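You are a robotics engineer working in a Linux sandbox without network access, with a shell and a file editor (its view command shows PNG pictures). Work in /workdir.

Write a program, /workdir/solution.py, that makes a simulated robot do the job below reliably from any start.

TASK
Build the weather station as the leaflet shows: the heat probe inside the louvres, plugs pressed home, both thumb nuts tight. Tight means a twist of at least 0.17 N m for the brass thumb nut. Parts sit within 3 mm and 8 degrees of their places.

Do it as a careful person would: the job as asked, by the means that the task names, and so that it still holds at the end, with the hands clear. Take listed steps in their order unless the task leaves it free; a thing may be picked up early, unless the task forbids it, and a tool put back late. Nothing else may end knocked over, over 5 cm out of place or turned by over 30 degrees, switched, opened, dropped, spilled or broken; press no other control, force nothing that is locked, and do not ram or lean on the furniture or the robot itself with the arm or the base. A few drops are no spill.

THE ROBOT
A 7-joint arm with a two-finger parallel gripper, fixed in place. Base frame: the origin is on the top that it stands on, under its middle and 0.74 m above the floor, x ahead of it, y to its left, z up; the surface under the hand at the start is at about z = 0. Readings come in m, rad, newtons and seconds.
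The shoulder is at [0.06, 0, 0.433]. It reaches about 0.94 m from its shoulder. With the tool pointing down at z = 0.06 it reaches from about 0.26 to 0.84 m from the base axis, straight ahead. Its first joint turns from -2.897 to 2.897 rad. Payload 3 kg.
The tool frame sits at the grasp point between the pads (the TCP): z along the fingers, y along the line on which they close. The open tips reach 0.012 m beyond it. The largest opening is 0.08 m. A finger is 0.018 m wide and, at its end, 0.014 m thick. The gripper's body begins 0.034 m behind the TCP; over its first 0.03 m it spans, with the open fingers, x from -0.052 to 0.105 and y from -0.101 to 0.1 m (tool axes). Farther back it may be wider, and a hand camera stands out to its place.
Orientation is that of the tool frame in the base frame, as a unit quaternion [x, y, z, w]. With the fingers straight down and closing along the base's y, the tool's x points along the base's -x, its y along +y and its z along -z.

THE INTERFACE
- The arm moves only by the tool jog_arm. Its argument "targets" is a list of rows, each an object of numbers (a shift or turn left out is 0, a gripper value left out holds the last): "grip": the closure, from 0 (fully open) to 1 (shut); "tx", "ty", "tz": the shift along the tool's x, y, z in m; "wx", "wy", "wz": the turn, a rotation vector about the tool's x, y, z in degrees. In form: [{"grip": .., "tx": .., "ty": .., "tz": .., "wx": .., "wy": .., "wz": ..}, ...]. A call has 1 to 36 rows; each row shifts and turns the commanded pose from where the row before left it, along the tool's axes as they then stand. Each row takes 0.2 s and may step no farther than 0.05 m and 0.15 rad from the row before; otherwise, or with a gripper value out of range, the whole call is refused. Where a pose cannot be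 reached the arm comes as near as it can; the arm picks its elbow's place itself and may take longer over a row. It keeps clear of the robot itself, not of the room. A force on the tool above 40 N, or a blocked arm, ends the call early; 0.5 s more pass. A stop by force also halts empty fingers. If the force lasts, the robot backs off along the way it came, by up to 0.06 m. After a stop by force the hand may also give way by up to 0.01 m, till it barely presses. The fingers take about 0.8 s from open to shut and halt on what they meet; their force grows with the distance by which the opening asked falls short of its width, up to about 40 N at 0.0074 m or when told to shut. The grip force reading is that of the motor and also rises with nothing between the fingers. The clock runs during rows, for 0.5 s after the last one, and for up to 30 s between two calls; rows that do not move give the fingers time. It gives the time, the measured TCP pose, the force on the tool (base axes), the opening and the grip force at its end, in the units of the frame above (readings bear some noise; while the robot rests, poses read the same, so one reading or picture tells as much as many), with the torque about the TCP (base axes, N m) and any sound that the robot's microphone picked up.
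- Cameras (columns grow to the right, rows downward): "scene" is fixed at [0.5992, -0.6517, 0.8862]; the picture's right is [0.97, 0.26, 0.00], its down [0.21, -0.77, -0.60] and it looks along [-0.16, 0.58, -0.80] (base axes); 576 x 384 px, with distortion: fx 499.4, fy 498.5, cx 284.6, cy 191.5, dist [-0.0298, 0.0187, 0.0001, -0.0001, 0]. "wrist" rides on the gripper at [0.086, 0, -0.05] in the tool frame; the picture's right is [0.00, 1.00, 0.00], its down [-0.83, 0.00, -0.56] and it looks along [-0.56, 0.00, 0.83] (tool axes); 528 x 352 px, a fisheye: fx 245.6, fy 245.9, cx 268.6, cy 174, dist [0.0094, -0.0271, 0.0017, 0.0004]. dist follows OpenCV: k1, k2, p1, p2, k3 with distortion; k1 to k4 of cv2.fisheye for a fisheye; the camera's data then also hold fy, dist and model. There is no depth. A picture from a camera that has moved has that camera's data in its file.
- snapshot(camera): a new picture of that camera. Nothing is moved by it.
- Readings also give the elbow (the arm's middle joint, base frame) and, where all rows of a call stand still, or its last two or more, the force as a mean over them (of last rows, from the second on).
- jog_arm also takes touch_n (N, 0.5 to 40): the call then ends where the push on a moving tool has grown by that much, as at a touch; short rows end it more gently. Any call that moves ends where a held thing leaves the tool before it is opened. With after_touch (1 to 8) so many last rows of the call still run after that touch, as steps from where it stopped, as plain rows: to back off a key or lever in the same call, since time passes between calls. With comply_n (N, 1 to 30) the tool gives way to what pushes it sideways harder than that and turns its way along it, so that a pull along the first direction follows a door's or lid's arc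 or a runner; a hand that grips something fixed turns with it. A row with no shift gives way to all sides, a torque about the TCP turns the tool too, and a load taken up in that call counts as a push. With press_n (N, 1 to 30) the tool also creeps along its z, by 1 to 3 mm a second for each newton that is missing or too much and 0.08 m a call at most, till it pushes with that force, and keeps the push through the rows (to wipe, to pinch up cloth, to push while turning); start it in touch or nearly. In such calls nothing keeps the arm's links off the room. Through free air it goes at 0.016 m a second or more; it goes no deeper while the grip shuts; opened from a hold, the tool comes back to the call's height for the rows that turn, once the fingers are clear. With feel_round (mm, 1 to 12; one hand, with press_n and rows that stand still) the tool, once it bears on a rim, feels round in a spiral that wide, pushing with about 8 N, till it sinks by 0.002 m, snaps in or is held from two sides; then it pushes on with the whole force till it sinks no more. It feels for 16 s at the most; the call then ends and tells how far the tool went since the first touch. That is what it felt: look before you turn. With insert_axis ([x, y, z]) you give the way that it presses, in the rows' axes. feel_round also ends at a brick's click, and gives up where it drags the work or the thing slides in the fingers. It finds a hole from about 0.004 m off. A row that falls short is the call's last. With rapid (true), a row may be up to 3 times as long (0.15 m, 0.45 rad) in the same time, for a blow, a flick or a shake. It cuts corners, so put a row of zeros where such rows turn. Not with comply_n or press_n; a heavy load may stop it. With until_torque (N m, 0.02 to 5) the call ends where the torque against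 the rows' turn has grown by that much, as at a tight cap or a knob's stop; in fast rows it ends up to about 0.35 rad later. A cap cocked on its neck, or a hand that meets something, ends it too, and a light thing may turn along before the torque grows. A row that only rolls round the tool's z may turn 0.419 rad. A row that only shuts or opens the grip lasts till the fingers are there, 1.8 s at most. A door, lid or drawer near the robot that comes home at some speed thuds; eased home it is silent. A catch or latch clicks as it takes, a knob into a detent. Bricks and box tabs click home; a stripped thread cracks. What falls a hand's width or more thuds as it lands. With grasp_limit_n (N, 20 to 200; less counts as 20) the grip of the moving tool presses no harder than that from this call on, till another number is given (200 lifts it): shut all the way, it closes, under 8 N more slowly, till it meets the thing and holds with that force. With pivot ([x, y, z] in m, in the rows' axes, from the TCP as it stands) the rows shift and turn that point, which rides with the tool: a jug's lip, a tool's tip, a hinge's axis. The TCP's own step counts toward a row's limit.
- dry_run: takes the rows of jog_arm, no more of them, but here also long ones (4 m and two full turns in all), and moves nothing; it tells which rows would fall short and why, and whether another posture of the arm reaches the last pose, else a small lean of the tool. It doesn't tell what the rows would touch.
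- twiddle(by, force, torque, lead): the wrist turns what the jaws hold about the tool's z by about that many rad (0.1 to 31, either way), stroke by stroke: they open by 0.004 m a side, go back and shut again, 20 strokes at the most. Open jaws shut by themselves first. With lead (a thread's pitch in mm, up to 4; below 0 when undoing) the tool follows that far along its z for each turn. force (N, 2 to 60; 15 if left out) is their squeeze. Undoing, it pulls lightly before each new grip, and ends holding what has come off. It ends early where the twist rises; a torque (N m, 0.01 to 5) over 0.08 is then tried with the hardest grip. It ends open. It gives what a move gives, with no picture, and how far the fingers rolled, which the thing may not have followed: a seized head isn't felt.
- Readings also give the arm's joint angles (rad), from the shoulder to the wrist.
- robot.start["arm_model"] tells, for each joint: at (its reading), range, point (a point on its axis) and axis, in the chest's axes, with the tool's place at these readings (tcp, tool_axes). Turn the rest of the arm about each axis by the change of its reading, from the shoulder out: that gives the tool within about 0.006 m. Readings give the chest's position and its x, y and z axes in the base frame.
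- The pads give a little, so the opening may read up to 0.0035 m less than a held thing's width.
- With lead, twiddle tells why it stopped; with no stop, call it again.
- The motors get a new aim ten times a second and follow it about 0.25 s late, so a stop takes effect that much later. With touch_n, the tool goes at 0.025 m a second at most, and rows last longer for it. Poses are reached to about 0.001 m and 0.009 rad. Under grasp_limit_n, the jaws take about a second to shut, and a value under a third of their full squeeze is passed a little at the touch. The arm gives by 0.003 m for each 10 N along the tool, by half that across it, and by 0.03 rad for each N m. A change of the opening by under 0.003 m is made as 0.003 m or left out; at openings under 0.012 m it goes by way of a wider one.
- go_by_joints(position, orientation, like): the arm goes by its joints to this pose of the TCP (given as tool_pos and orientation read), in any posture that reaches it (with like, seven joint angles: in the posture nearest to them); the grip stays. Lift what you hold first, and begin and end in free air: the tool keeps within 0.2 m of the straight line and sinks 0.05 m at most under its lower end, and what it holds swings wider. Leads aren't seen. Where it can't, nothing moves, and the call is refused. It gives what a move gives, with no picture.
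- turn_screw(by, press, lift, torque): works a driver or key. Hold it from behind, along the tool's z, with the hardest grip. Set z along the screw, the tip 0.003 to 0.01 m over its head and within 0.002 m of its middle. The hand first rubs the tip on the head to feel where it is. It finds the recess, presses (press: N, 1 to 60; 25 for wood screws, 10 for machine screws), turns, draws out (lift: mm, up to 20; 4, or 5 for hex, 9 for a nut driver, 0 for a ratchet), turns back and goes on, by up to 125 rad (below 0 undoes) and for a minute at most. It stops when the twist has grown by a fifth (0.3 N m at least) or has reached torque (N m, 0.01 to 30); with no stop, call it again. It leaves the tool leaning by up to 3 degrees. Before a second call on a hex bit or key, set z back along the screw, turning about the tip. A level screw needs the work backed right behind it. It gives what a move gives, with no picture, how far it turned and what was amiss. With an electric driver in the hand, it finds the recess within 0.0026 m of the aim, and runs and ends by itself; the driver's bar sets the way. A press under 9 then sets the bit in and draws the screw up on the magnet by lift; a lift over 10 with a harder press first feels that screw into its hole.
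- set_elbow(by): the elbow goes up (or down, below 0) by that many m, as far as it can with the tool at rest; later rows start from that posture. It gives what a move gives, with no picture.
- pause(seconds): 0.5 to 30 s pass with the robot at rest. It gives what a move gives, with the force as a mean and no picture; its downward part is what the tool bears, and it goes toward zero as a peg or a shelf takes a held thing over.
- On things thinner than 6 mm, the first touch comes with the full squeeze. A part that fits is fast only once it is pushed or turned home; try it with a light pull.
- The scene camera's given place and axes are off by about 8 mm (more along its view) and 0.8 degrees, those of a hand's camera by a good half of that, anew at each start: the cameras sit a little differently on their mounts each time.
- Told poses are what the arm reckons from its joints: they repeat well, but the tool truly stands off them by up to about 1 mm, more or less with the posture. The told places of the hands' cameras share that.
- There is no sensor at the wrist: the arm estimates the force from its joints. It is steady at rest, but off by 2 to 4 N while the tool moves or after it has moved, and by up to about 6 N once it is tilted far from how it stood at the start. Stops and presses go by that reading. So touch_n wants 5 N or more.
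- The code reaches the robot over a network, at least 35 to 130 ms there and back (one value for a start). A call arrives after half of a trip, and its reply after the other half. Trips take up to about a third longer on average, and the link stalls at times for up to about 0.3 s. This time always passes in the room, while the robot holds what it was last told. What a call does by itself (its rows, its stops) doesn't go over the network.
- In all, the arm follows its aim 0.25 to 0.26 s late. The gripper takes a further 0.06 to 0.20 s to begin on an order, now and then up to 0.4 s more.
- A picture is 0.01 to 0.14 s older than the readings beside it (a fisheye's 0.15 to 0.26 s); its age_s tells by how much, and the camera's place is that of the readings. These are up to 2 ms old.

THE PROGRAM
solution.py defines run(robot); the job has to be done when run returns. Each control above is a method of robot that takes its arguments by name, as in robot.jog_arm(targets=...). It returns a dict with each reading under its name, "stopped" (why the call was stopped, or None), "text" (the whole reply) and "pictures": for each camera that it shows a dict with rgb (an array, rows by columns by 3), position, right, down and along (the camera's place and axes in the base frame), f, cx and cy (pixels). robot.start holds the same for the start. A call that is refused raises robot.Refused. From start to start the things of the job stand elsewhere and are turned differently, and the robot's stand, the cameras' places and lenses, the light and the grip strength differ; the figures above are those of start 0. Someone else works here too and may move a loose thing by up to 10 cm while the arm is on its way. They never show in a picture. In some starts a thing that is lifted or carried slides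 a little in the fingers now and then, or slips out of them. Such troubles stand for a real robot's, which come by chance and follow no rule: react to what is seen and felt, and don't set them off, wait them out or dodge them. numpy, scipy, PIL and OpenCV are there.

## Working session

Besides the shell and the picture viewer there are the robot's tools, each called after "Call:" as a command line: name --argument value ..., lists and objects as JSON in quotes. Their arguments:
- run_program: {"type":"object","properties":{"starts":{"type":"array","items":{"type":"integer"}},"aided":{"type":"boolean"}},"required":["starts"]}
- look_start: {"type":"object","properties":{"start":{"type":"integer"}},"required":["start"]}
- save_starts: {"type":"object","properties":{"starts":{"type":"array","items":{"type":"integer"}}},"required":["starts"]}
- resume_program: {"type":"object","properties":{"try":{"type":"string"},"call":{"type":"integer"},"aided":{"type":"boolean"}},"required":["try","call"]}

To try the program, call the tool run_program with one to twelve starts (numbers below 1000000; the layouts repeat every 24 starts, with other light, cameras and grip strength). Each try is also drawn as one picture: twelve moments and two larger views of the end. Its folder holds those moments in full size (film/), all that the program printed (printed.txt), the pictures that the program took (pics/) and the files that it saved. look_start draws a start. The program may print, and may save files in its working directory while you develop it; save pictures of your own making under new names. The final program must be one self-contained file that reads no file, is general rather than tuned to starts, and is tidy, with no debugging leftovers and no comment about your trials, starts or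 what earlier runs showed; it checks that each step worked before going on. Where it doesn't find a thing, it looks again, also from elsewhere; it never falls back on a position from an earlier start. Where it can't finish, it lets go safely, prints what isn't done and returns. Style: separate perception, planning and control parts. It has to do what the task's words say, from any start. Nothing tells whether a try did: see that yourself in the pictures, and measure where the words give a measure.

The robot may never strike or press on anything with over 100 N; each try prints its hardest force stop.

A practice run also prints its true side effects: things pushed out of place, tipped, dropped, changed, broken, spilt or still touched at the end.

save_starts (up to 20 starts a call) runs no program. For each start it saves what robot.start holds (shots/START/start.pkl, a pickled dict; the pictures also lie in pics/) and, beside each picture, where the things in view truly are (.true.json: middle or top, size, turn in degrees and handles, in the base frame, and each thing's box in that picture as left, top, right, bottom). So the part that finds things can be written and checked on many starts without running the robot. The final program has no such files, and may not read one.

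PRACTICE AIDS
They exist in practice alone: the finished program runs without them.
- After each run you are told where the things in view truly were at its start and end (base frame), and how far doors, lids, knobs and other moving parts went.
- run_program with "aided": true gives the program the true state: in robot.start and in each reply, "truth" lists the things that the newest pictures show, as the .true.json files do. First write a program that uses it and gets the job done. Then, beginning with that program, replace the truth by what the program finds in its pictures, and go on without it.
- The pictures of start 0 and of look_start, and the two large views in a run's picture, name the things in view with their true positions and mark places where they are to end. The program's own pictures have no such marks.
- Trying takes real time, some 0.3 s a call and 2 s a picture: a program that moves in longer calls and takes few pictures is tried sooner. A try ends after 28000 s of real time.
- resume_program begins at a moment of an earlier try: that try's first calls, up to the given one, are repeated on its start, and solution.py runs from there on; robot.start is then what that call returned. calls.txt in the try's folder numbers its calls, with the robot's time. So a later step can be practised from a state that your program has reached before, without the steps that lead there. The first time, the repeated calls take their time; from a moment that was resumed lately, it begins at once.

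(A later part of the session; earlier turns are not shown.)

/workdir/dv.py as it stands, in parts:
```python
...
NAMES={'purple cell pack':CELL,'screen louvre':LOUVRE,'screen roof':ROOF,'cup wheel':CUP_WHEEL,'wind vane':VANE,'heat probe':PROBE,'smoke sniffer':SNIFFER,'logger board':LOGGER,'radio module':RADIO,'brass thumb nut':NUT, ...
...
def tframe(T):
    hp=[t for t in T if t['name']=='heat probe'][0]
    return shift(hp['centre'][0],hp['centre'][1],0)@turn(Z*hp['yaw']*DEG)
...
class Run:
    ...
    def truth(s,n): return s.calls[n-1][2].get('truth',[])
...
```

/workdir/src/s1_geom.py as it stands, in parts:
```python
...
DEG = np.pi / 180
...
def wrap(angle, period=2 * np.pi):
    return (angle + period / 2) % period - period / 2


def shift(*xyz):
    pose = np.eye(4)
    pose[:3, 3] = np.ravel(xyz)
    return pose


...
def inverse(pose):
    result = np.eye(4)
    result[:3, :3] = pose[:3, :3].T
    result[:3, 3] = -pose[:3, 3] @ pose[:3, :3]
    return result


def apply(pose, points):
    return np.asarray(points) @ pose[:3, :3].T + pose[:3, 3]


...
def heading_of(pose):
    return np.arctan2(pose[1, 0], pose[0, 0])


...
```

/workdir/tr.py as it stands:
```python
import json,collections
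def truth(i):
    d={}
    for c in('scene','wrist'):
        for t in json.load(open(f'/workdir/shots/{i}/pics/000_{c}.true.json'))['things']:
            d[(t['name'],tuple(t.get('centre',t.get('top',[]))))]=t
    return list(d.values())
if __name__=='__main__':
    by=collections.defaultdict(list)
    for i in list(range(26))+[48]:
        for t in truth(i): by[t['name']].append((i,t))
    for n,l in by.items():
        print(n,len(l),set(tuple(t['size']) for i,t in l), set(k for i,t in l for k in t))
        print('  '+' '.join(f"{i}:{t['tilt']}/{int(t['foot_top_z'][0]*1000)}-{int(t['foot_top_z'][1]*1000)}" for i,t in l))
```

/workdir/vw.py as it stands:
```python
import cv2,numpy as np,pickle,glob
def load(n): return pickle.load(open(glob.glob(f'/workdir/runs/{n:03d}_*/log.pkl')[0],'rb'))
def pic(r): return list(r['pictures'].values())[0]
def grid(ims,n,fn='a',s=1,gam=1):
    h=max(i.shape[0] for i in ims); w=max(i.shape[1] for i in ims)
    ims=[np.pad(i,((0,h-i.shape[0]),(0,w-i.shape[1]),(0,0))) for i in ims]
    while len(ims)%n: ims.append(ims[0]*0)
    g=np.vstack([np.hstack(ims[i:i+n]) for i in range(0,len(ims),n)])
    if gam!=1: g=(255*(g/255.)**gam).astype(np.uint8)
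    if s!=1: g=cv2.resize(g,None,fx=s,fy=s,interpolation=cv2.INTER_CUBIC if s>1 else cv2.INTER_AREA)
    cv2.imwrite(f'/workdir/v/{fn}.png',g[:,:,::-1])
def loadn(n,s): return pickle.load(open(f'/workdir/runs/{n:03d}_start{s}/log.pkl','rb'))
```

```bash
cd /workdir && cat src/s6*.py devexp.py devtail.py build.py dv.py
```

```text
# ======================================================================================
# The job
# ======================================================================================

SEARCH_ORDER = (ROOF, LOUVRE, CELL, LOGGER, SOLAR, PROBE, VANE, NUT, CROSS_ARM, CUP_WHEEL, AERIAL, SNIFFER, RADIO)
SURVEY_SPOTS = ((-0.22, 0.055), (0, 0.075), (0.23, 0.055), (0.23, -0.185), (0.03, -0.205), (-0.18, -0.165))
BELIEVABLE = 0.5


class Bench:
    """What is known of the work place."""

    def __init__(self, mat):
        self.mat, self.loose, self.built = mat, [], {}

    @property
    def base(self):
        return Thing(BASE, self.mat.pose @ BASE_ON_MAT)

    def things(self, but=None):
        things = [self.base, Thing(HOLDERS, self.mat.pose)] + list(self.built.values()) + self.loose
        return [thing for thing in things if thing is not but and thing.kind is not but]

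    def room(self, but=None):
        furniture = [Thing(kind, self.mat.pose) for kind in (LEAFLET, BIN, SHIRT)] + [Thing(STAND, np.eye(4))]
        return Room(self.mat, furniture + self.things(but))

    def host_of(self, seat):
        return next(thing for thing in self.things() if thing.kind is seat.host)

    def missing(self):
        known = [thing.kind for thing in self.things()]
        return [kind for kind in SEARCH_ORDER for _ in range(sum(seat.kind is kind for seat in SEATS) - known.count(kind))]


class Job:
    def __init__(self, robot):
        self.arm, self.bench = Arm(robot), None
        self.camera, self.kinematics = self.arm.camera, self.arm.kinematics

    def picture(self):
        return Picture(self.camera, self.arm.snapshot(), self.arm.gap, self.bench and self.bench.mat, self.arm.held)

    def go(self, tool, opening=None):
        """Moves through free air to the pose, if there is a way."""
        arm = self.arm
        route = plan_route(arm.tool, tool, arm.joints, max(arm.gap, opening or 0), arm.held, self.bench.room(), self.kinematics)
        if route:
            arm.travel(route, 1 if len(route) > 1 else 0.4, opening)
        return bool(route)

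    def look(self, target, swing, dip, distance):
        """A list of one picture from about this side, or an empty list if there is no way to take it."""
        views = plan_views(self.camera, target, swing, dip, distance, self.bench.room(), self.kinematics)
        return [self.picture()] if any(map(self.go, itertools.islice(views, 4))) else []

    def find_bench(self):
        """Looks down from high up, first at what seems to be the mat and then further around, until the base shows."""
        arm, kinematics, pictures = self.arm, self.kinematics, [self.picture()]
        for bearing in (None, None, None, 0, 0.7, None, 0, -0.7, None):
            mat = find_mat(pictures)
            if mat and bearing is None:
                self.bench = Bench(mat)
                swing = wrap(heading_of(mat.pose) + np.pi / 2 - kinematics.bearing(mat.centre)) / DEG
                pictures += self.look(mat.centre, swing, 75, 0.42)
            elif bearing is not None:
                over = shift(kinematics.shoulder * [1, 1, 0]) @ turn(Z * bearing) @ shift(0.42, 0, 0.38) @ DOWN
                arm.travel([placed(arm.tool, np.r_[arm.tool[:2, 3], 0.38]), over], 0.6)
                pictures.append(self.picture())
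            mat = find_mat(pictures)
            base = mat and find_base(mat, [pictures[-1].renewed(mat)])
            log("base", base and likeness(base, [pictures[-1].renewed(mat)]), base and mmdeg(Bench(mat).base, base))  #DEV
            if base:
                middle = apply(base.pose @ inverse(BASE_ON_MAT), 0 * X)
                return Bench(mat.at(shift(middle * [1, 1, 0]) @ turn(Z * heading_of(base.pose))))
        raise Setback("the base was not found")

    def survey(self):
        self.bench = bench = self.find_bench()
        mat, pictures = bench.mat, self.look(bench.base.centre, 0, 75, 0.27)
        for spot in SURVEY_SPOTS:
            pictures += self.look(apply(mat.pose, np.r_[spot, 0]), 0, 80, 0.28)
        base = bench.base
        for swing, dip in ((-70, 56), (20, 50), (100, 70), (170, 56)):
            pictures += self.look(base.centre - 0.03 * Z, swing, dip, 0.24)
        if OPT.get("nosearch"): raise KeyboardInterrupt  #DEV
        count = calibrate(self.camera, [base], pictures)
        log("calib", count, len(pictures), mmdeg(self.camera.told_mount, self.camera.mount), mmdeg(bench.base, base))  #DEV
        bench.mat = mat.at(base.pose @ inverse(BASE_ON_MAT))
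        pictures = [picture.renewed(bench.mat) for picture in pictures]
        balance_colours(pictures[0])
        self.search(Ballot(pictures, bench.mat.pose @ shift(0, -0.07, 0), (0.48, 0.37)))

    def search(self, ballot, groups=("upright", "stable", "leaning")):
        for thing in self.bench.things():
            ballot.strike_out(thing)
        for kind in self.bench.missing():
            score, thing = find(kind, ballot, self.bench.things(), groups)
            log("find", kind.name, score, thing and vs_truth(thing))  #DEV
            if score > BELIEVABLE:
                self.bench.loose.append(thing)
                ballot.strike_out(thing)

    def close_views(self, tool, way, opening=None):
        """Pictures on the way in to a pose; the last one is taken on the line of approach."""
        arm, room = self.arm, self.bench.room()
        near = shift(way * 45 * MM) @ tool
        views = [shift(way * (75 + more) * MM) @ tool @ shift(-60 * MM, side * MM, 0) for more in (0, 30, 60) for side in (30, -30)]
        views = [view for view in views if room.clearance(view, opening or arm.gap, arm.held) > 12 * MM]
        pictures = [self.picture()] if any(self.go(view, opening) for view in views[:3]) else []
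        if not self.go(near, opening):
            raise Setback("there is no way in")
        return pictures + [self.picture()]

    def take(self, seat):
        arm, bench = self.arm, self.bench
        goals = [seat.pose_on(bench.host_of(seat).pose) @ twin for twin in seat.kind.twins]
        slide = (seat.entry - 25) * MM if seat.kind is LOUVRE else 0
        options = [(transfer, part) for part in bench.loose if part.kind is seat.kind
                   for transfer in plan_transfers(part, goals, bench.room(part), self.kinematics, slide)
                   if seat.kind is not NUT or lean_of(transfer.grasp.tool) < DEG]
        if not options:
            raise Setback("no way to take it")
        transfer, part = min(options, key=lambda option: option[0].cost)
        log("plan", len(options), describe(transfer, bench))  #DEV
        grasp, others, first = transfer.grasp, bench.things(part), part.pose
        tool = part.pose @ grasp.tool
        pictures = self.close_views(tool, -tool[:3, 2], transfer.opening)
        seen = sharpen(part, pictures, others)
        log("AB", merit(seen, pictures, others), mmdeg(part, seen), vs_truth(seen)); show("AB", seen, pictures, others)  #DEV
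        if merit(seen, pictures, others) < BELIEVABLE * 0.8:
            bench.loose.remove(part)
            self.search_around(part.centre)
            raise Setback("it is not where it was")
        part.pose = seen.twin_near(first)
        arm.settle(part.pose @ grasp.tool @ shift(0, 0, -40 * MM))
        if not arm.creep(part.pose @ grasp.tool):
            log("touched", arm.reading["text"])  #DEV
            arm.travel([arm.tool @ shift(0, 0, -40 * MM)], 0.3)
            raise Setback("the hand touched something")
        pictures.append(self.picture())
        seen = fit(part, pictures, doubt(1.5, 3), others)
        log("C", merit(seen, pictures, others), mmdeg(part, seen), vs_truth(seen)); show("C", seen, pictures[-1:], others)  #DEV
        part.pose = seen.twin_near(first)
        arm.settle(placed(arm.aim, (part.pose @ grasp.tool)[:3, 3]))
        held = self.centred(part.at(inverse(arm.tool) @ part.pose), grasp)
        arm.set_gap(0)
        log("shut", arm.gap / MM, arm.force)  #DEV
        bench.loose.remove(part)
        arm.held = held
        arm.jog(even_steps([arm.aim, shift(Z * 20 * MM) @ arm.aim], 5 * MM, 1) + [shift(Z * 35 * MM) @ arm.aim], 2)
        log("lifted", arm.gap / MM, arm.force, arm.reading["stopped"])  #DEV
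        if abs(arm.gap + MM - grasp.width) > 3 * MM:
            raise Setback("the grip missed")
        self.measure_held([self.picture()])
        return transfer

    @staticmethod
    def centred(held, grasp):
        """Where a thing comes to lie between the pads when they shut."""
        axis, pinch = held.pose[:3, :3] @ grasp.tool[:3, 1], apply(held.pose @ grasp.tool, Z * PAD_MIDDLE)
        return held.at(shift(pinch * [1, 0, 1]) @ turn_onto(axis, Y) @ shift(-pinch) @ held.pose)

    def measure_held(self, pictures):
        held, pictures = self.arm.held, [picture.in_hand() for picture in pictures]
        spread = np.kron(np.eye(2), held.pose[:3, :3].T) @ doubt((0.5, 1, 0.3), (1, 1.5, 1.5))
        seen = fit(held, pictures, spread, reaches=(6, 4, 3, 2, 2))
        log("held", likeness(seen, pictures), mmdeg(held, seen, np.eye(4))); show("held", seen, pictures[-1:], [])  #DEV
        self.arm.held = held.at(seen.twin_near(held.pose))

    def search_around(self, place):
        pictures = []
        for swing, dip in ((-40, 65), (10, 90), (60, 65)):
            pictures += self.look(place, swing, dip, 0.27)
        self.search(Ballot(pictures, placed(self.bench.mat.pose, place * [1, 1, 0]), (0.2, 0.2)))

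    def put(self, seat, transfer):
        arm, bench = self.arm, self.bench
        host = bench.host_of(seat)
        twin, others = inverse(host.pose) @ transfer.goal, bench.things(seat.host)

        def hover():
            return shift(Z * (seat.entry + 3) * MM) @ host.pose @ twin @ inverse(arm.held.pose)

        pictures, known = self.close_views(hover(), Z), host
        for _ in range(2):
            host = fit(host, pictures, doubt(1.5, 0.3 if seat.host is BASE else 2), others, expected=known.pose)
            log("host", likeness(host, pictures, others), mmdeg(known, host))  #DEV
            self.measure_held(pictures)
            if len(pictures) < 3 and not _:
                arm.aim = arm.tool
                if not arm.creep(hover()):
                    raise Setback("the part touched something")
                pictures.append(self.picture())
        show("host", Thing(seat.kind, host.pose @ twin), pictures, others, host)  #DEV
        arm.settle(hover())
        experiment(self, seat, transfer, host.pose @ twin)  #DEV
        arm.set_gap(transfer.grasp.width + RELEASE)
        log("released", extra(arm.reading))  #DEV
        arm.held = None
        arm.aim = arm.tool
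        arm.creep(shift(Z * 45 * MM) @ arm.tool, 15)
        part = Thing(seat.kind, known.pose @ twin)
        pictures = [self.picture()]
        seen = fit(part, pictures, doubt(2, 3), bench.things())
        log("after", likeness(seen, pictures, bench.things()), mmdeg(part, seen), vs_truth(part)); show("after", seen, pictures, bench.things())  #DEV
        bench.built[seat] = part

    def build(self):
        for seat in SEATS:
            for _ in range(3):
                if seat in self.bench.built:
                    break
                checkpoint(self, seat)  #DEV
                try:
                    self.put(seat, self.take(seat))
                except Setback as setback:
                    log("SETBACK", setback)  #DEV
                    if self.arm.held:
                        return


def run(robot):
    job = Job(robot)
    if not restore(job):  #DEV
        job.survey()
    job.build()

def experiment(job,seat,transfer,goal):
    arm=job.arm; base=job.bench.base.pose; mode=int(abs(REC.start['tool_pos'][2])*1e4)%2
    def st(tag):
        P=arm.tool@arm.held.pose
        log('  ',tag,((P[:3,3]-goal[:3,3])@base[:3,:3]/MM).round(2),'aimz',round(((arm.aim@arm.held.pose)[2,3]-goal[2,3])/MM,1),'F',(arm.force@base[:3,:3]).round(1),'M',np.array(arm.reading['moment'])*100,'gap',arm.gap/MM,extra(arm.reading))
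        return (P[2,3]-goal[2,3])/MM
    st('hover'); end=goal@inverse(arm.held.pose); arm.aim=top=arm.tool
    down=[float(v) for v in -arm.tool[2,:3]]
    if seat.kind is LOUVRE:
        h=job.bench.room().shortfall(end,transfer.grasp.width+RELEASE,seat.entry*MM); end=shift(Z*h)@end; log('shortfall',h/MM)
    for up in (1.8,0.8):
        arm.jog([placed(arm.aim,np.r_[(arm.aim+end-arm.tool)[:2,3],(goal@inverse(arm.held.pose))[2,3]+(seat.entry+up)*MM])],1); st('near')
    ok=arm.creep(placed(arm.aim,np.r_[arm.aim[:2,3],end[2,3]-MM*(seat.kind is not LOUVRE)]),10 if seat.kind is not NUT else 6); h=st('creep')
    if h>seat.entry-3 and seat.kind is not NUT:
        arm.jog([],8,press_n=15,feel_round=4,insert_axis=down); h=st('feel')
        if not seat.plug: arm.creep(placed(arm.aim,np.r_[arm.aim[:2,3],end[2,3]])); st('creep2')
    if seat.plug:
        if mode:
            arm.jog([],10,press_n=27,insert_axis=down); h=st('press')
        else:
            for i in range(12):
                arm.jog([shift(-Z*1.5*MM)@arm.aim],2); st('step')
                if arm.force[2]>27: break
        arm.jog([shift(Z*max(arm.force[2],0)*0.2*MM)@arm.aim],2); st('ease')
        p=job.picture(); hs=fit(job.bench.host_of(seat),[p],doubt(1.5,0.3 if seat.host is BASE else 2),job.bench.things(seat.host)); job.measure_held([p]); log('BIAS',((arm.tool@arm.held.pose)[:3,3]-seat.pose_on(hs.pose)[:3,3])@base[:3,:3]/MM)
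    if seat.kind is NUT:
        axis=goal[:3,3]; hd=split_turn(inverse(base)@arm.tool)[0]; mid=np.round(hd/np.pi)*np.pi
        arm.set_gap(33*MM); z=arm.tool[2,3]
        at=lambda a:shift(axis[0],axis[1],z)@turn(Z*(heading_of(base)+mid+a*DEG))@DOWN
        nut=Thing(NUT,arm.tool@arm.held.pose); held=arm.held; z=top[2,3]-(seat.entry+3-h)*MM
        for i in range(50):
            arm.travel([at(42)]); arm.settle(at(42))
            if i%4==0 or mode:
                arm.held=None; p=job.picture(); arm.held=held; nut=fit(nut.at(placed(goal,np.r_[axis[:2],nut.pose[2,3]])),[p],doubt((.3,.3,4),1),job.bench.things(),(8,5,3,2))
                log('nut',i,(nut.pose[2,3]-goal[2,3])/MM,vs_truth(nut)); show('nut',nut,[p],job.bench.things()); z=nut.pose[2,3]+15*MM; arm.settle(at(42))
            if mode:
                arm.reading=arm.robot.twiddle(by=1.4 if i<2 else 6.28,force=15,torque=0.22,lead=1); st('twiddle'); log('head',split_turn(inverse(base)@arm.tool)[0]/DEG)
                if arm.reading['stopped'] or i>12: break
            else:
                arm.set_gap(0); ok=arm.jog([shift(-Z*MM*k/20)@at(42-10.5*k) for k in range(1,9)],until_torque=0.25); st('stroke')
                if not ok: break
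                arm.set_gap(33*MM)


# ---- development tail ----
import pickle, time, traceback, base64, os, re
np.set_printoptions(suppress=True, linewidth=200, precision=2)
NAMES={'purple cell pack':CELL,'screen louvre':LOUVRE,'screen roof':ROOF,'cup wheel':CUP_WHEEL,'wind vane':VANE,'heat probe':PROBE,'smoke sniffer':SNIFFER,'logger board':LOGGER,'radio module':RADIO,'brass thumb nut':NUT,'cross arm':CROSS_ARM,'stub aerial':AERIAL,'solar panel':SOLAR}
KINDS={k.name:k for k in list(NAMES.values())+[BASE,HOLDERS,MAT]}
class Rec:
    def __init__(s,robot): s.r=robot; s.start=robot.start; s.Refused=robot.Refused; s.calls=[]; s.truth=robot.start.get('truth',[]); s.t=robot.start['time_s']; s.marks=[]; s.t0=time.time()
    def __getattr__(s,name):
        def call(**kw):
            try: r=getattr(s.r,name)(**kw)
            except s.Refused as e: s.calls.append((name,kw,{'refused':str(e)})); raise
            k=dict(r); k['pictures']={c:{a:b for a,b in p.items() if a!='rgb'} for c,p in r.get('pictures',{}).items()}
            s.calls.append((name,kw,k)); s.t=r.get('time_s',s.t)
            for p in r.get('pictures',{}).values(): p['n']=len(s.calls)
            if r.get('pictures') and 'truth' in r: s.truth=r['truth']
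            snd=[l for l in r.get('text','').split('\n') if re.search('sound|heard|microph',l,re.I)]
            if snd: log('   ~',snd)
            return r
        return call
REC=None
def log(*a):
    a=[f'{x:.2f}' if isinstance(x,(float,np.floating)) else str(x) for x in a]
    line=(f'{len(REC.calls)} {REC.t:.0f}s ' if REC else '')+re.sub(r' +',' ',' '.join(a)).replace('[ ','[').replace(' ]',']')
    if REC and getattr(REC.r,'offline',0) is not True: open('log.txt','a').write(line+'\n')
    else: print(line)
def mmdeg(a,b,axes=None):
    c=a.shape.centre if isinstance(a,Thing) else 0*X
    pa=getattr(a,'pose',a); pb=b.twin_near(pa) if isinstance(b,Thing) else b
    st=step_between(pa,pb,c)
    if axes is not None: st=np.kron(np.eye(2),axes[:3,:3].T@pa[:3,:3])@st
    return (st/doubt(1,1).diagonal()).round(1)
def vs_truth(t):
    c=[u for u in (REC.truth if REC else []) if NAMES.get(u['name']) is t.kind]
    if not c: return ''
    u=min(c,key=lambda u:norm(t.centre-u['centre'])); z=apply(t.pose,t.shape.corners)[:,2]
    return f"T d={((t.centre-u['centre'])*1000).round(1)} yaw {wrap(heading_of(t.pose)/DEG-u['yaw'],360/max(t.kind.symmetry,2*(t.kind is VANE))):.1f} tilt {tilt_of(t.pose)/DEG:.1f}/{u['tilt']} foot {z.min()*1000:.1f}/{u['foot_top_z'][0]*1000:.0f}"
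def describe(b,bench):
    g=inverse(bench.base.pose)@b.goal@b.grasp.tool
    return f'cost {b.cost:.2f} w {b.grasp.width*1000:.0f} open {b.opening*1000:.0f} head {split_turn(g)[0]/DEG:.0f} pitch {np.arcsin(g[2,0])/DEG:.0f} at {(apply(b.grasp.tool,Z*PAD_MIDDLE)/MM).round()}'
def extra(r):
    return [l.split('; the commanded')[0][:160] for l in r['text'].split('\n') if l.strip() and not re.match(r'(time_s|tool_pos|orientation|ft_force|moment|finger_gap|gripper_force|joint angles|elbow|chest|mean force|joints allow)',l)]
def pk(t): return t and (t.kind.name,t.pose.copy())
def unpk(t): return t and Thing(KINDS[t[0]],t[1].copy())
def show(tag,thing,pictures,others,also=None):
    if REC: REC.marks.append(('show',len(REC.calls),tag,pk(thing),[(p.data.get('n',0),p.tool,p.gap,[pk(l) for l in p.load]) for p in pictures],[pk(o) for o in others],pk(also)))
def state_of(job):
    b,c=job.bench,job.camera
    return dict(mat=pk(b.mat),loose=[pk(t) for t in b.loose],built={SEATS.index(s):pk(t) for s,t in b.built.items()},mount=c.mount,gains=c.gains,told=c.told_mount)
def checkpoint(job,seat):
    log('=====',SEATS.index(seat),seat.kind.name,f'real {time.time()-REC.t0:.0f} cpu {time.process_time():.0f}'); REC.marks.append(('state',len(REC.calls),state_of(job)))
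    if SEATS.index(seat)>=OPT.get('stop',99): raise KeyboardInterrupt
def restore(job,st=None):
    st=st or (OPT.get('state') and pickle.loads(base64.b64decode(OPT['state'])))
    if not st: return False
    job.bench=b=Bench(unpk(st['mat'])); b.loose=[unpk(t) for t in st['loose']]; b.built={SEATS[i]:unpk(t) for i,t in st['built'].items()}
    job.camera.mount,job.camera.gains,job.camera.told_mount=st['mount'],st['gains'],st['told']; return True
plain_run=run
def run(robot):
    global REC
    REC=Rec(robot)
    if 'wrist' not in robot.start.get('pictures',{}) or 'tool_pos' not in robot.start:
        REC.start={**robot.start,**REC.jog_arm(targets=[{}]),**REC.snapshot(camera='wrist'),'arm_model':robot.start.get('arm_model',OPT.get('arm_model'))}
    try: plain_run(REC)
    except KeyboardInterrupt: pass
    except Exception: log(traceback.format_exc()); print(traceback.format_exc()[-400:])
    finally:
        log('END',f'real {time.time()-REC.t0:.0f} cpu {time.process_time():.0f}')
        if getattr(robot,'offline',0) is not True: pickle.dump(dict(start=REC.start,calls=REC.calls,marks=REC.marks),open('rec.pkl','wb'))
"""build.py [final] [key=value ...] ; state=RUN:START:SEAT embeds a checkpoint"""
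import sys,glob,pickle,base64,re,os
src=''.join(open(f).read() for f in sorted(glob.glob('/workdir/src/s[0-9]*.py')))
if 'final' in sys.argv:
    src=src.replace("    if not restore(job):  #DEV\n    ","")
    src=''.join(l for l in src.splitlines(True) if '#DEV' not in l)
else:
    opt={}
    for a in sys.argv[1:]:
        k,v=a.split('=')
        if k=='state':
            r,s,n=map(int,v.split(':')); R=pickle.load(open(glob.glob(f'/workdir/runs/{r:03d}_start{s}')[0]+'/rec.pkl','rb'))
            m=[m for m in R['marks'] if m[0]=='state' and m[1]<=n][-1]; print('resume at call',m[1])
            opt[k]=base64.b64encode(pickle.dumps(m[2])).decode()
        else: opt[k]=eval(v)
    src+=open('/workdir/devtail.py').read()+open('/workdir/devexp.py').read()+f'\nOPT={opt!r}\n'
compile(src,'solution.py','exec'); open('/workdir/solution.py','w').write(src); print(len(src.splitlines()),'lines')
import os; os.environ['OPENBLAS_NUM_THREADS']='1'
import glob,time,pickle,sys
for f in sorted(glob.glob('/workdir/src/s[0-9]*.py')): exec(compile(open(f).read(),f,'exec'))
from vw import load,loadn,pic,grid
import tr
np.set_printoptions(suppress=True,linewidth=170,precision=3)
NAMES={'purple cell pack':CELL,'screen louvre':LOUVRE,'screen roof':ROOF,'cup wheel':CUP_WHEEL,'wind vane':VANE,'heat probe':PROBE,'smoke sniffer':SNIFFER,'logger board':LOGGER,'radio module':RADIO,'brass thumb nut':NUT,'cross arm':CROSS_ARM,'stub aerial':AERIAL,'solar panel':SOLAR}
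def toolof(r):
    T=shift(r['tool_pos']); T[:3,:3]=Rotation.from_quat(r['orientation']).as_matrix(); return T
def tframe(T):
    hp=[t for t in T if t['name']=='heat probe'][0]
    return shift(hp['centre'][0],hp['centre'][1],0)@turn(Z*hp['yaw']*DEG)
def alltruth(L):
    d={}
    for r in L:
        for t in r.get('truth',[]): d[(t['name'],tuple(t.get('centre',[])))]=t
    return list(d.values())
def tthing(t):
    k=NAMES[t['name']]; P=turn(Z*t['yaw']*DEG); return Thing(k,placed(P,t['centre']-apply(P,k.shape.centre)))
def overlay(p,things,others=(),size=360,pad=12,whole=False,gam=0.7):
    if whole: s=size; M=np.array([[s,0,(s-1)/2],[0,s,(s-1)/2]],float); sz=tuple(np.int32(p.camera.size*s))
    else:
        al=np.clip(np.vstack([p.pixels(apply(t.pose,t.shape.corners)) for t in things[:1]]),0,p.camera.size)
        c=(al.min(0)+al.max(0))/2; s=-size/((al.max(0)-al.min(0)).max()+2*pad); M=np.array([[s,0,size/2-s*c[0]],[0,s,size/2-s*c[1]]]); sz=(size,size)
    im=cv2.warpAffine(p.rgb,M,sz,flags=cv2.INTER_CUBIC); im=(255*(im/255.)**gam).astype(np.uint8)
    for i,t in enumerate(things):
        uv=p.pixels(apply(t.pose,Sight(t,p,[o for o in list(things)+list(others) if o is not t]).marks[0]))
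        for q in uv*s+M[:,2]: cv2.circle(im,(int(q[0]*8),int(q[1]*8)),5,(0,255,255) if i==0 or whole else (255,0,255),-1,cv2.LINE_AA,3)
    return im
def label(im,t,y=12): cv2.putText(im,t,(2,y),0,0.42,(255,0,0),1,cv2.LINE_AA); return im
def survey10(s):
    L=loadn(10,s); cam=Camera(pic(L[0]),toolof(L[0]['last'])); c=pickle.load(open('/workdir/cal10.pkl','rb'))[s]
    cam.mount,cam.gains=c[:2]; P=[Picture(cam,pic(r),0.08) for r in L]; T=alltruth(L); F=tframe(T)
    mat=Thing(MAT,F@shift(-0.15,0.115,0))
    for p in P: p.mat=mat
    return P,mat,Thing(BASE,c[3][0][1]),T
def ortho(P,T,ra,rb,z,s=2,st=20,a=X,b=Y,n=Z,power=6):
    u,v=np.meshgrid(np.arange(*ra,1/s),np.arange(*rb,1/s)); W=apply(T,(u[...,None]*a+v[...,None]*b+z*n)*MM); acc=0; ws=1e-9
    for p in P:
        q=p.pixels(W); w=(sample(p.usable,q)*(0.25/norm(W-p.pose[:3,3]))**power)[...,None]; acc=acc+w*sample(p.rgb,q,cv2.INTER_CUBIC); ws=ws+w
    im=(255*(acc/ws/255.)**0.7).astype(np.uint8); g=im.copy()
    for x in range(ra[0],ra[1],st): cv2.line(g,(int((x-ra[0])*s),0),(int((x-ra[0])*s),3000),(255,0,0))
    for x in range(rb[0],rb[1],st): cv2.line(g,(0,int((x-rb[0])*s)),(3000,int((x-rb[0])*s)),(255,0,0))
    im=cv2.addWeighted(im,.8,g,.2,0)
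    for x in range(ra[0],ra[1],st): cv2.putText(im,str(x),(int((x-ra[0])*s),12),0,0.36,(255,255,0))
    for x in range(rb[0],rb[1],st): cv2.putText(im,str(x),(0,int((x-rb[0])*s)),0,0.36,(255,255,0))
    return im

def against(t,T):
    c=[u for u in T if NAMES.get(u['name']) is t.kind]
    if not c: return 'no truth'
    u=min(c,key=lambda u:norm(t.centre-u['centre'])); z=apply(t.pose,t.shape.corners)[:,2]
    return f"d={((t.centre-u['centre'])*1000).round(1)} yaw {wrap(heading_of(t.pose)/DEG-u['yaw'],360/t.kind.symmetry):.1f} tilt {tilt_of(t.pose)/DEG:.1f}/{u['tilt']} foot {(z.min()-u['foot_top_z'][0])*1000:.1f}"
ORDER=[ROOF]+[LOUVRE]*5+[CELL,LOGGER,SOLAR,PROBE,VANE,NUT,NUT,CROSS_ARM,CUP_WHEEL,AERIAL,SNIFFER,RADIO]

OPT={}
exec(compile(open('/workdir/devtail.py').read(),'devtail.py','exec'))
class Run:
    def __init__(s,n,st):
        s.dir=glob.glob(f'/workdir/runs/{n:03d}_*start{st}')[0]; R=pickle.load(open(s.dir+'/rec.pkl','rb')); s.start,s.calls,s.marks=R['start'],R['calls'],R['marks']
        s.cam=Camera(s.start['pictures']['wrist'],toolof(s.start)); s.states=[m for m in s.marks if m[0]=='state']; s.shows=[m for m in s.marks if m[0]=='show']; s.mat=None
        s.shots=[i+1 for i,c in enumerate(s.calls) if c[0]=='snapshot']
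        if s.states: S=s.states[0][2]; s.cam.mount,s.cam.gains,s.cam.told_mount,s.mat=S['mount'],S['gains'],S['told'],unpk(S['mat'])
    def rgb(s,n): return cv2.imread(sorted([f for f in glob.glob(s.dir+'/pics/*.png') if '/000_' not in f],key=lambda f:int(f.split('/')[-1].split('_')[0]))[-len(s.shots):][s.shots.index(n)])[:,:,::-1].copy()
    def reading(s,n): return next((c[2] for c in s.calls[:n][::-1] if 'tool_pos' in c[2]),s.start)
    def pic(s,n): return Picture(s.cam,dict(s.calls[n-1][2]['pictures']['wrist'],rgb=s.rgb(n),n=n),s.reading(n)['finger_gap'],s.mat)
    def truth(s,n): return s.calls[n-1][2].get('truth',[])
    def state(s,n): return [m for m in s.states if m[1]<=n][-1][2]
    def shown(s,m):
        P=[]
        for n,tool,gap,load in m[4]:
            p=s.pic(n)
            if np.allclose(tool,np.eye(4)): p=p.in_hand()
            p.load=[unpk(l) for l in load]; P.append(p)
        return unpk(m[3]),P,[unpk(o) for o in m[5]],unpk(m[6])
    def sheet(s,a,b,cols=3,sc=0.7): grid([label(s.rgb(n),str(n)) for n in s.shots if a<=n<=b],cols,s=sc,gam=0.8)
```

View /workdir/start0/pics/000_scene.png

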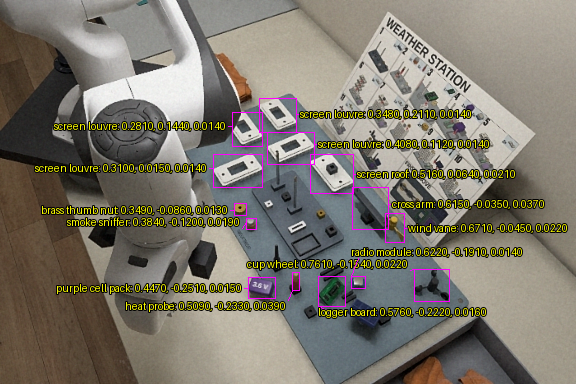

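```bash
cd /workdir && cat prep.py && cat bundle.py && python -c "
import pickle
P,M=pickle.load(open('bundle.pkl','rb'))
print(type(P), len(P))
" ; ls runs | head -50
```

```text
# builds data set for the bundle: per run: camera, list of (instance things, picture numbers)
from dv import *
RUNS=[(12,s) for s in (0,1,2,4,5,7)]+[(13,s) for s in (3,6,9,10,17,19,21,22,23)]
STOW={PROBE:(150,-115,7,0),AERIAL:(90,-122,7,0),SOLAR:(282,-5,7,0),CROSS_ARM:(85,100,7,0)}
def prep(n,s):
    R=Run(n,s); shots=[k for k in R.shots if k<=26][2:]; T={}
    for k in shots:
        for t in R.truth(k):
            if t['name'] in NAMES and 'centre' in t and not any(u['name']==t['name'] and norm(np.subtract(u['centre'],t['centre']))<.01 for u in T.values()): T[len(T)]=t
    T=list(T.values()); R.mat=mat=Thing(MAT,tframe(T)@shift(-0.15,0.115,0)); R.cam.mount=R.cam.told_mount
    base=Thing(BASE,mat.pose@BASE_ON_MAT); calibrate(R.cam,[Thing(BASE,base.pose)],[R.pic(k) for k in shots]); P=[R.pic(k) for k in shots]; balance_colours(P[0])
    things=[base,Thing(HOLDERS,mat.pose)]+[Thing(k,mat.pose@shift(np.array(v[:3])*MM)) for k,v in STOW.items()]
    for t in T:
        k=NAMES[t['name']]
        if k not in STOW and t['tilt']<0.5 and k is not CUP_WHEEL:
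            th=tthing(dict(t,yaw=t['yaw']+180*(k is VANE))); th.pose[2,3]=t['foot_top_z'][0]; things.append(th)
    return dict(n=n,s=s,shots=shots,mount=R.cam.mount,gains=R.cam.gains,mat=pk(mat),things=[pk(t) for t in things],T=T)
if __name__=='__main__':
    from multiprocessing import Pool
    pickle.dump(Pool(2).starmap(prep,RUNS),open('surv.pkl','wb'))
from dv import *
PAR={}; SIG={}; USED={}; CUR=[None]
def V(name,v,sig=1.0):
    name=CUR[0]+'.'+name; SIG.setdefault(name,(v,sig)); return PAR.setdefault(name,v)
def m_base():
    h=V('h',8,.01); so=[box("slate",V('L',210),V('W',110),V('z0',-2),h,(V('x',42),0),V('r',8))]; rims=[]
    for nm,paint,w,d,top,x,y,hole in (('pr',"black",16,16,19,0,0,4),('sn',"white",14,14,18,0,-43,4),('lo',"white",14,36,18,80,-20,(4.2,24.2)),('ae',"brass",14,14,20,76,40,5),('so',"black",18,18,22,122,36,(8.3,8.3))):
        at=(V(nm+'x',x),V(nm+'y',y)); top=V(nm+'top',top); so.append(box(paint,V(nm+'w',w),V(nm+'d',d),h,top,at))
        rims.append(oblong(V(nm+'h1',hole[0]),V(nm+'h2',hole[1]),top,at) if isinstance(hole,tuple) else circle(V(nm+'hole',hole),top,at,12))
    cx,cy,ct=V('cx',122),V('cy',-24),V('ctop',15); a,b,t=V('ca',16.5),V('cb',24.5),V('ct',3); tip=V('tip',123); bt=V('btop',20)
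    for side in (-1,1):
        rx=V(f'rx{side}',36*side); d=V('rd',5.8)
        so+=[box("black",t,2*b+t,h,ct,(cx+side*a,cy)),box("black",2*a+t,t,h,ct,(cx,cy+side*b)),box("slate",V('bw',16),V('bd',28),h,bt,(rx,0)),turned("steel",(bt,d),(tip-V('ch',3.3),d),(tip,V('td',2.8)),at=(rx,V('ry',0)),corners=12)]
    return Shape(so,rims,2.5*MM)
def m_probe():
    d,t,b,top=V('d',14),V('t',45),V('b',10),V('top',63)
    return Shape([plug_pin("steel",4,10),turned("red",(10,V('d0',13)),(V('z1',11),d),(V('z2',43.5),d),(t,V('d3',12))),turned("beige",(t,b),(V('z4',61),V('b2',10)),(top,V('d5',8)))])
def m_sniffer():
    t=V('t',19); return Shape([plug_pin("steel",4,10),turned("orange",(V('z0',10),V('d',19)),(t,V('d',19))),turned("steel",(t,V('s',17)),(V('z',24.2),V('s',17)),(V('top',27),V('d2',14)))])
def m_aerial():
    z=V('z2',37.4); return Shape([plug_pin("brass",5,11),turned("black",(11,V('d',13)),(V('z1',33),V('d',13)),(z,V('d2',8))),turned("black",(z,V('d3',8)),(V('z3',81),V('d4',6)),(V('top',84),V('d5',3)))])
def m_cross():
    lo,hi,top=V('lo',37.5,3),V('hi',47,2),V('top',59)
    return Shape([square_peg(),box("black",V('pw',14),V('pd',14),13,lo),box("black",V('L',108,3),V('W',14),lo,hi)]+[turned("steel",(hi,V('d',4)),(top-2.4,V('d',4)),(top,V('d2',2)),at=(x*V('x',46,2),0),corners=12) for x in (-1,1)])
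def m_solar(): return Shape([square_peg(),box("black",V('pw',14),V('pd',14),13,39.9),box("navy",V('L',52),V('W',40),-V('t',4),V('t',4),pose=shift(0,V('y',-1.7),V('z',39.9))@turn(X*V('a',25.2,2)*DEG))])
def m_logger():
    a,b,top=V('a',15),V('b',16.6),V('top',23.6); chips=[box("black",V('cw',11.8),V('cd',9.4),b,V('ct',18),(0,y*V('cy',17.4))) for y in (-1,1)]
    return Shape([tapered("brass",(0,1.7,21.7),(1.8,4,24),(8,4,24)),box("black",V('w',26),V('d',50),8,a),box("green",V('gw',28),V('gd',52),a,b,radius=2),box("black",V('sw',9),V('sd',22),b,top)]+chips,[oblong(V('h1',3.3),V('h2',16.2),top)])
def m_radio():
    a,b=V('a',6.5),V('b',8.2); return Shape([tapered("brass",(0,1.3,14.3),(1.5,3,16),(a,3,16)),box("blue",V('w',18),V('d',26),a,b,radius=1.5),box("steel",V('sw',17),V('sd',18),b,V('top',16))])
def m_screen(roof):
    CUR[0]='scr'; a,b,c=V('a',4),V('b',12),V('c',15); so=[box("white",V('L',100),V('W',56),a,b,radius=V('r',6)),box("white",V('L2',90),V('W2',46),b,c,radius=5)]+[box("white",14,28,0,a,(x,0)) for x in (-36,36)]
    rims=[circle(V('hole',7.1),z,(x*V('hx',36),0),12)[::w] for x in (-1,1) for z,w in ((c,1),(0,-1))]
    if roof: return Shape(so+[box("black",V('sw',20),V('sw',20),c,V('top',29))],rims+[oblong(V('sh',8.3),V('sh',8.3),V('top',29))],2*MM)
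    return Shape(so,rims+[oblong(V('wl',42),V('ww',22),c),oblong(V('wl',42),V('ww',22),a)[::-1]],2*MM)
def m_nut(): return Shape([turned("brass",(0,14),(V('a',4),14)),turned("brass",(V('a',4),V('d',25)),(V('top',14),V('d',25)))],[circle(V('h',6.6),V('top',14),corners=12)])
def m_holders():
    so=[box("black",V(f'w{i}',w),V(f'w{i}',w),6,V(f't{i}',t),(V(f'x{i}',x),V(f'y{i}',y))) for i,(w,t,x,y) in enumerate(((18,17,90,-122),(18,17,150,-115),(18,17,205,-115),(23,20,282,-5),(23,20,85,100)))]
    return Shape(so+[box("black",V(f'rw{i}',6),V(f'rl{i}',l),6,V(f'rt{i}',t),(V(f'rx{i}',x)+sd*V(f'rs{i}',g),V(f'ry{i}',-35))) for i,(l,t,x,g) in enumerate(((45,15,155,6.5),(24,13.5,213,5))) for sd in (-1,1)])
def m_pads():
    def sec(sd,z,w,i,o): return oblong(w,o-i,z,(0,sd*(80+i+o)/2))
    z0,z1,w,i=V('z0',-5.2),V('z1',11.8,.3),V('w',17.6,.3),V('i',0.3,.3); a,b=V('a',8.7),V('b',7.6)
    return Shape([Solid("black",[sec(sd,z0,w,i,a),sec(sd,z1,w,i,b)]) for sd in (-1,1)]+[Solid("white",[sec(sd,z0,w,a,V('c',15.3)),sec(sd,z1,w,b,V('d',13))]) for sd in (-1,1)])
MODELS={'base':m_base,'heat probe':m_probe,'smoke sniffer':m_sniffer,'stub aerial':m_aerial,'cross arm':m_cross,'solar panel':m_solar,'logger board':m_logger,'radio module':m_radio,'screen louvre':lambda:m_screen(0),'screen roof':lambda:m_screen(1),'thumb nut':m_nut,'holders':m_holders,'pads':m_pads}
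KINDS['pads']=Kind('pads',None)
def make(k): CUR[0]=k[:8]; return MODELS[k]()
def adj(A,c):
    "J(thing nudge about c) -> J(nudge of frame A (given in thing frame), thing moving with it)"
    M=np.zeros((6,6)); Rm=A[:3,:3]; M[:3,:3]=M[3:,3:]=Rm; M[:3,3:]=np.cross(Rm.T,c-A[:3,3]).T; return M
if __name__=='__main__':
    D=pickle.load(open('surv.pkl','rb'))
    for k in MODELS: KINDS[k].shape=make(k)
    names=list(PAR); NP=len(names)
    for d in D:
        R=Run(d['n'],d['s']); R.mat=unpk(d['mat']); R.cam.mount=d['mount']; d['cam']=R.cam; d['P']=[R.pic(k) for k in d['shots']]; d['t0']=[p.tool for p in d['P']]
        d['th']=[unpk(t) for t in d['things']]; d['p0']=[t.pose for t in d['th']]; d['bias']=np.zeros(2); R.calls=None
    for it,reach in enumerate((4,3,2,2,2)):
        dP={}
        for k in MODELS:
            KINDS[k].shape=S=make(k); E0=S.edges[0][:,:2]; dP[k]=[]; S.tree=cKDTree(S.marks['point'])
            for j,nm in enumerate(names):
                if nm.split('.')[0]==CUR[0]:
                    PAR[nm]+=.01; E=(make(k).edges[0][:,:2]-E0)[S.marks['edge']]/.01; PAR[nm]-=.01; sh=S.marks['share'][:,None]; dP[k].append((j,E[:,0]*(1-sh)+E[:,1]*sh))
        HP=np.diag([1/SIG[n][1]**2 for n in names]); gP=HP@[SIG[n][0]-PAR[n] for n in names]; st={}
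        for d in D:
            P,th,cam=d['P'],d['th'],d['cam']; oP=NP+8; oT=oP+6*len(P); N=oT+6*len(th); H=np.zeros((N,N)); g=np.zeros(N)
            def prior(o,sg,cur): i=np.arange(o,o+len(cur)); H[i,i]+=1/sg**2; g[i]-=cur/sg**2
            prior(NP,doubt(5,.6).diagonal(),step_between(cam.told_mount,cam.mount,0*X)); prior(NP+6,np.array([.03,.3]),np.zeros(2))
            for i,t in enumerate(th): prior(oT+6*i,doubt((.5,.5,.3),(.15,.15,.1 if i<2 else .4)).diagonal()*(3 if 2<=i<6 else 1)**np.array([0,0,0,1,1,1]),step_between(d['p0'][i],t.pose,t.shape.centre))
            for v,p in enumerate(P):
                prior(oP+6*v,doubt(.35,.05).diagonal(),step_between(d['t0'][v],p.tool,0*X))
                for i,t in enumerate(th+[Thing(KINDS['pads'],p.tool)]):
                    pad=i==len(th)
                    if pad: u=p.usable; p.usable=u*0+1
                    elif in_view(t,p)<.5 or norm(p.pose[:3,3]-t.centre)>.37: continue
                    s=Sight(t,p,[] if pad else [o for o in th if o is not t]); pts=s.marks[0]
                    if pad: p.usable=u
                    if len(pts)<8: continue
                    r,w,J=s.edge_misses(reach); st.setdefault(t.kind.name,[]).append(np.c_[r,w]); w=w/(1+((r-J[:,6:]@d['bias'])/(.25*reach))**2)*(.2 if pad else 2)
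                    back=inverse(t.pose); c=t.shape.centre; cols=list(range(NP,NP+8)); JJ=[-J[:,:6]@adj(back@p.pose,c),J[:,6:]]
                    if not pad: cols+=list(range(oP+6*v,oP+6*v+6))+list(range(oT+6*i,oT+6*i+6)); JJ+=[-J[:,:6]@adj(back@p.tool,c),J[:,:6]]
                    if t.kind.name in dP:
                        ix=t.shape.tree.query(pts)[1]; cols+=[j for j,_ in dP[t.kind.name]]; JJ+=[np.sum(E[ix]*J[:,:3],1)[:,None] for _,E in dP[t.kind.name]]
                    JJ=np.hstack(JJ); H[np.ix_(cols,cols)]+=JJ.T@(JJ*w[:,None]); g[cols]+=JJ.T@(w*r)
                p.__dict__.pop('sharp',0)
            d['A']=np.linalg.solve(H[NP:,NP:],np.c_[H[NP:,:NP],g[NP:]]); HP+=H[:NP,:NP]-H[:NP,NP:]@d['A'][:,:NP]; gP+=g[:NP]-H[:NP,NP:]@d['A'][:,NP]
        x=np.linalg.solve(HP,gP)
        for n,v in zip(names,x): PAR[n]+=v
        for d in D:
            y=d['A'][:,NP]-d['A'][:,:NP]@x; d['cam'].mount=nudged(d['cam'].mount,y[:6],0*X); d['bias']=y[6:8]; y=y[8:].reshape(-1,6)
            for p,s in zip(d['P'],y): p.tool=nudged(p.tool,s,0*X)
            for t,s in zip(d['th'],y[len(d['P']):]): t.pose=nudged(t.pose,s,t.shape.centre)
        print(it,{k[:6]:round(float(np.sqrt(np.average(np.vstack(v)[:,0]**2,weights=np.vstack(v)[:,1]))),2) for k,v in st.items()},flush=True)
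    for k in dict.fromkeys(n.split('.')[0] for n in names): print(k,' '.join(f"{n.split('.')[1]}={PAR[n]:.1f}"+(f'({SIG[n][0]})' if abs(PAR[n]-SIG[n][0])>.35 else '') for n in names if n.startswith(k+'.')))
    for d in D: print(d['s'],mmdeg(d['mount'],d['cam'].mount),d['bias'],mmdeg(d['p0'][0],d['th'][0].pose))
    print('tool sd',np.std([mmdeg(a,p.tool) for d in D for a,p in zip(d['t0'],d['P'])],0))
    pickle.dump((PAR,{d['s']:d['cam'].mount for d in D}),open('bundle.pkl','wb'))
<class 'dict'> 180
003_start25
004_start22
005_start22
006_start31
008_start42
009_start42
010_start0
010_start1
010_start2
010_start3
011_start0
011_start1
011_start2
011_start3
012_start0
012_start1
012_start2
012_start4
012_start5
012_start7
013_start10
013_start17
013_start19
013_start21
013_start22
013_start23
013_start3
013_start6
013_start9
```

```bash
cd /workdir && python -c "
import pickle
P,M=pickle.load(open('bundle.pkl','rb'))
for k in dict.fromkeys(n.split('.')[0] for n in P): print(k,' '.join(f\"{n.split('.')[1]}={P[n]:.1f}\" for n in P if n.startswith(k+'.')))
"; cat tr.py; python - <<'E'
from dv import *
# where do things lie in mat frame, over all 24 layouts
import collections
D=collections.defaultdict(dict)
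for d in sorted(glob.glob('shots/*')):
    s=int(d.split('/')[-1]); T=tr.truth(s)
    if not [t for t in T if t['name']=='heat probe']: continue
    M=inverse(tframe(T)@shift(-0.15,0.115,0))
    for t in T:
        if t['name'] in NAMES and 'centre' in t: D[t['name']].setdefault(s%24,[]).append(np.r_[apply(M,t['centre'])*1000,t['tilt'],wrap(t['yaw']+heading_of(M)/DEG,360)])
for k,v in D.items():
    A=np.vstack([np.array(x) for x in v.values()]); print(k,len(v),A.min(0).round(),A.max(0).round())
E
```

```text
base h=8.0 L=209.6 W=109.3 z0=0.4 x=42.2 r=7.8 prx=0.3 pry=0.1 prtop=18.5 prw=15.5 prd=15.7 prhole=3.2 snx=0.2 sny=-42.9 sntop=18.1 snw=14.8 snd=14.7 snhole=3.1 lox=80.3 loy=-19.9 lotop=18.3 low=14.9 lod=36.7 loh1=3.4 loh2=23.5 aex=76.3 aey=40.0 aetop=19.9 aew=14.3 aed=14.0 aehole=3.8 sox=122.5 soy=36.1 sotop=21.8 sow=17.5 sod=17.4 soh1=7.5 soh2=7.6 cx=122.3 cy=-23.9 ctop=14.4 ca=16.0 cb=24.1 ct=0.6 tip=122.9 btop=19.1 rx-1=-35.8 rd=5.2 bw=15.6 bd=27.5 ch=3.2 td=2.9 ry=0.3 rx1=36.2
heat pro d=13.2 t=45.8 b=11.1 top=62.3 d0=15.9 z1=8.0 z2=43.5 d3=12.9 z4=60.3 b2=9.5 d5=7.3
smoke sn t=17.0 z0=8.6 d=18.4 s=17.4 z=21.0 top=25.2 d2=14.2
stub aer z2=37.5 d=12.0 z1=31.3 d2=8.2 d3=7.1 z3=79.9 d4=5.1 top=82.7 d5=2.3
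cross ar lo=37.8 hi=45.6 top=58.3 pw=14.3 pd=13.4 L=107.3 W=13.7 d=2.9 d2=2.5 x=45.9
solar pa pw=13.7 pd=13.8 L=51.8 W=39.1 t=3.9 y=-1.7 z=40.0 a=23.7
logger b a=15.1 b=15.6 top=22.9 cw=11.3 cd=9.3 ct=17.2 cy=17.1 w=27.4 d=49.3 gw=28.0 gd=51.9 sw=8.8 sd=21.6 h1=2.8 h2=15.9
radio mo a=6.9 b=7.5 w=17.5 d=25.9 sw=17.4 sd=18.2 top=15.1
scr a=11.2 b=11.4 c=15.0 L=101.1 W=57.1 r=7.1 L2=90.3 W2=46.1 hole=5.3 hx=36.0 wl=40.8 ww=24.8 sw=19.4 top=28.0 sh=7.6
thumb nu a=4.2 d=24.5 top=13.1 h=5.0
holders w0=17.6 t0=16.1 x0=90.2 y0=-122.1 w1=17.6 t1=15.4 x1=150.3 y1=-115.2 w2=17.6 t2=14.6 x2=205.2 y2=-115.2 w3=21.3 t3=18.4 x3=280.0 y3=-5.4 w4=21.5 t4=18.1 x4=85.4 y4=99.7 rw0=4.9 rl0=43.5 rt0=13.2 rx0=155.4 rs0=6.5 ry0=-35.2 rw1=6.0 rl1=23.5 rt1=11.3 rx1=215.2 rs1=4.5 ry1=-35.2
pads z0=-5.0 z1=11.1 w=17.5 i=-0.0 a=8.9 b=8.9 c=14.6 d=13.6
import json,collections
def truth(i):
    d={}
    for c in('scene','wrist'):
        for t in json.load(open(f'/workdir/shots/{i}/pics/000_{c}.true.json'))['things']:
            d[(t['name'],tuple(t.get('centre',t.get('top',[]))))]=t
    return list(d.values())
if __name__=='__main__':
    by=collections.defaultdict(list)
    for i in list(range(26))+[48]:
        for t in truth(i): by[t['name']].append((i,t))
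    for n,l in by.items():
        print(n,len(l),set(tuple(t['size']) for i,t in l), set(k for i,t in l for k in t))
        print('  '+' '.join(f"{i}:{t['tilt']}/{int(t['foot_top_z'][0]*1000)}-{int(t['foot_top_z'][1]*1000)}" for i,t in l))
purple cell pack 24 [ -56. -302.   11.    0. -180.] [343. -86.  17.  14. 179.]
screen louvre 24 [-347. -290.    8.    0. -176.] [ 19. 168.  14.   5. 169.]
screen roof 24 [ -65.   98.   21.    0. -166.] [-26. 121.  21.   0.  10.]
cup wheel 24 [ 248.   47.   16.    0. -180.] [322. 178.  22.  31. 176.]
wind vane 24 [ 116.    2.   22.    0. -178.] [209. 132.  22.   0. 174.]
heat probe 24 [ 150. -115.   39.    0.    0.] [ 150. -115.   39.    0.    0.]
smoke sniffer 24 [ -99. -270.   13.    0. -170.] [328. -73.  19.   0. 161.]
logger board 24 [ 134.  -74.   16.    0. -176.] [214.  29.  19.  33. 176.]
radio module 24 [  45.  -73.   13.    0. -167.] [217. 127.  16.  38. 157.]
brass thumb nut 24 [-167. -290.    7.    0. -165.] [322. -96.  13.  36. 171.]
cross arm 24 [ 85. 100.  37.   0.   0.] [ 86. 101.  37.   0.   0.]
stub aerial 2 [  90. -122.   49.    0.    0.] [  90. -122.   49.    0.    0.]
solar panel 1 [246. -36.  32.   0.  41.] [246. -36.  32.   0.  41.]
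```

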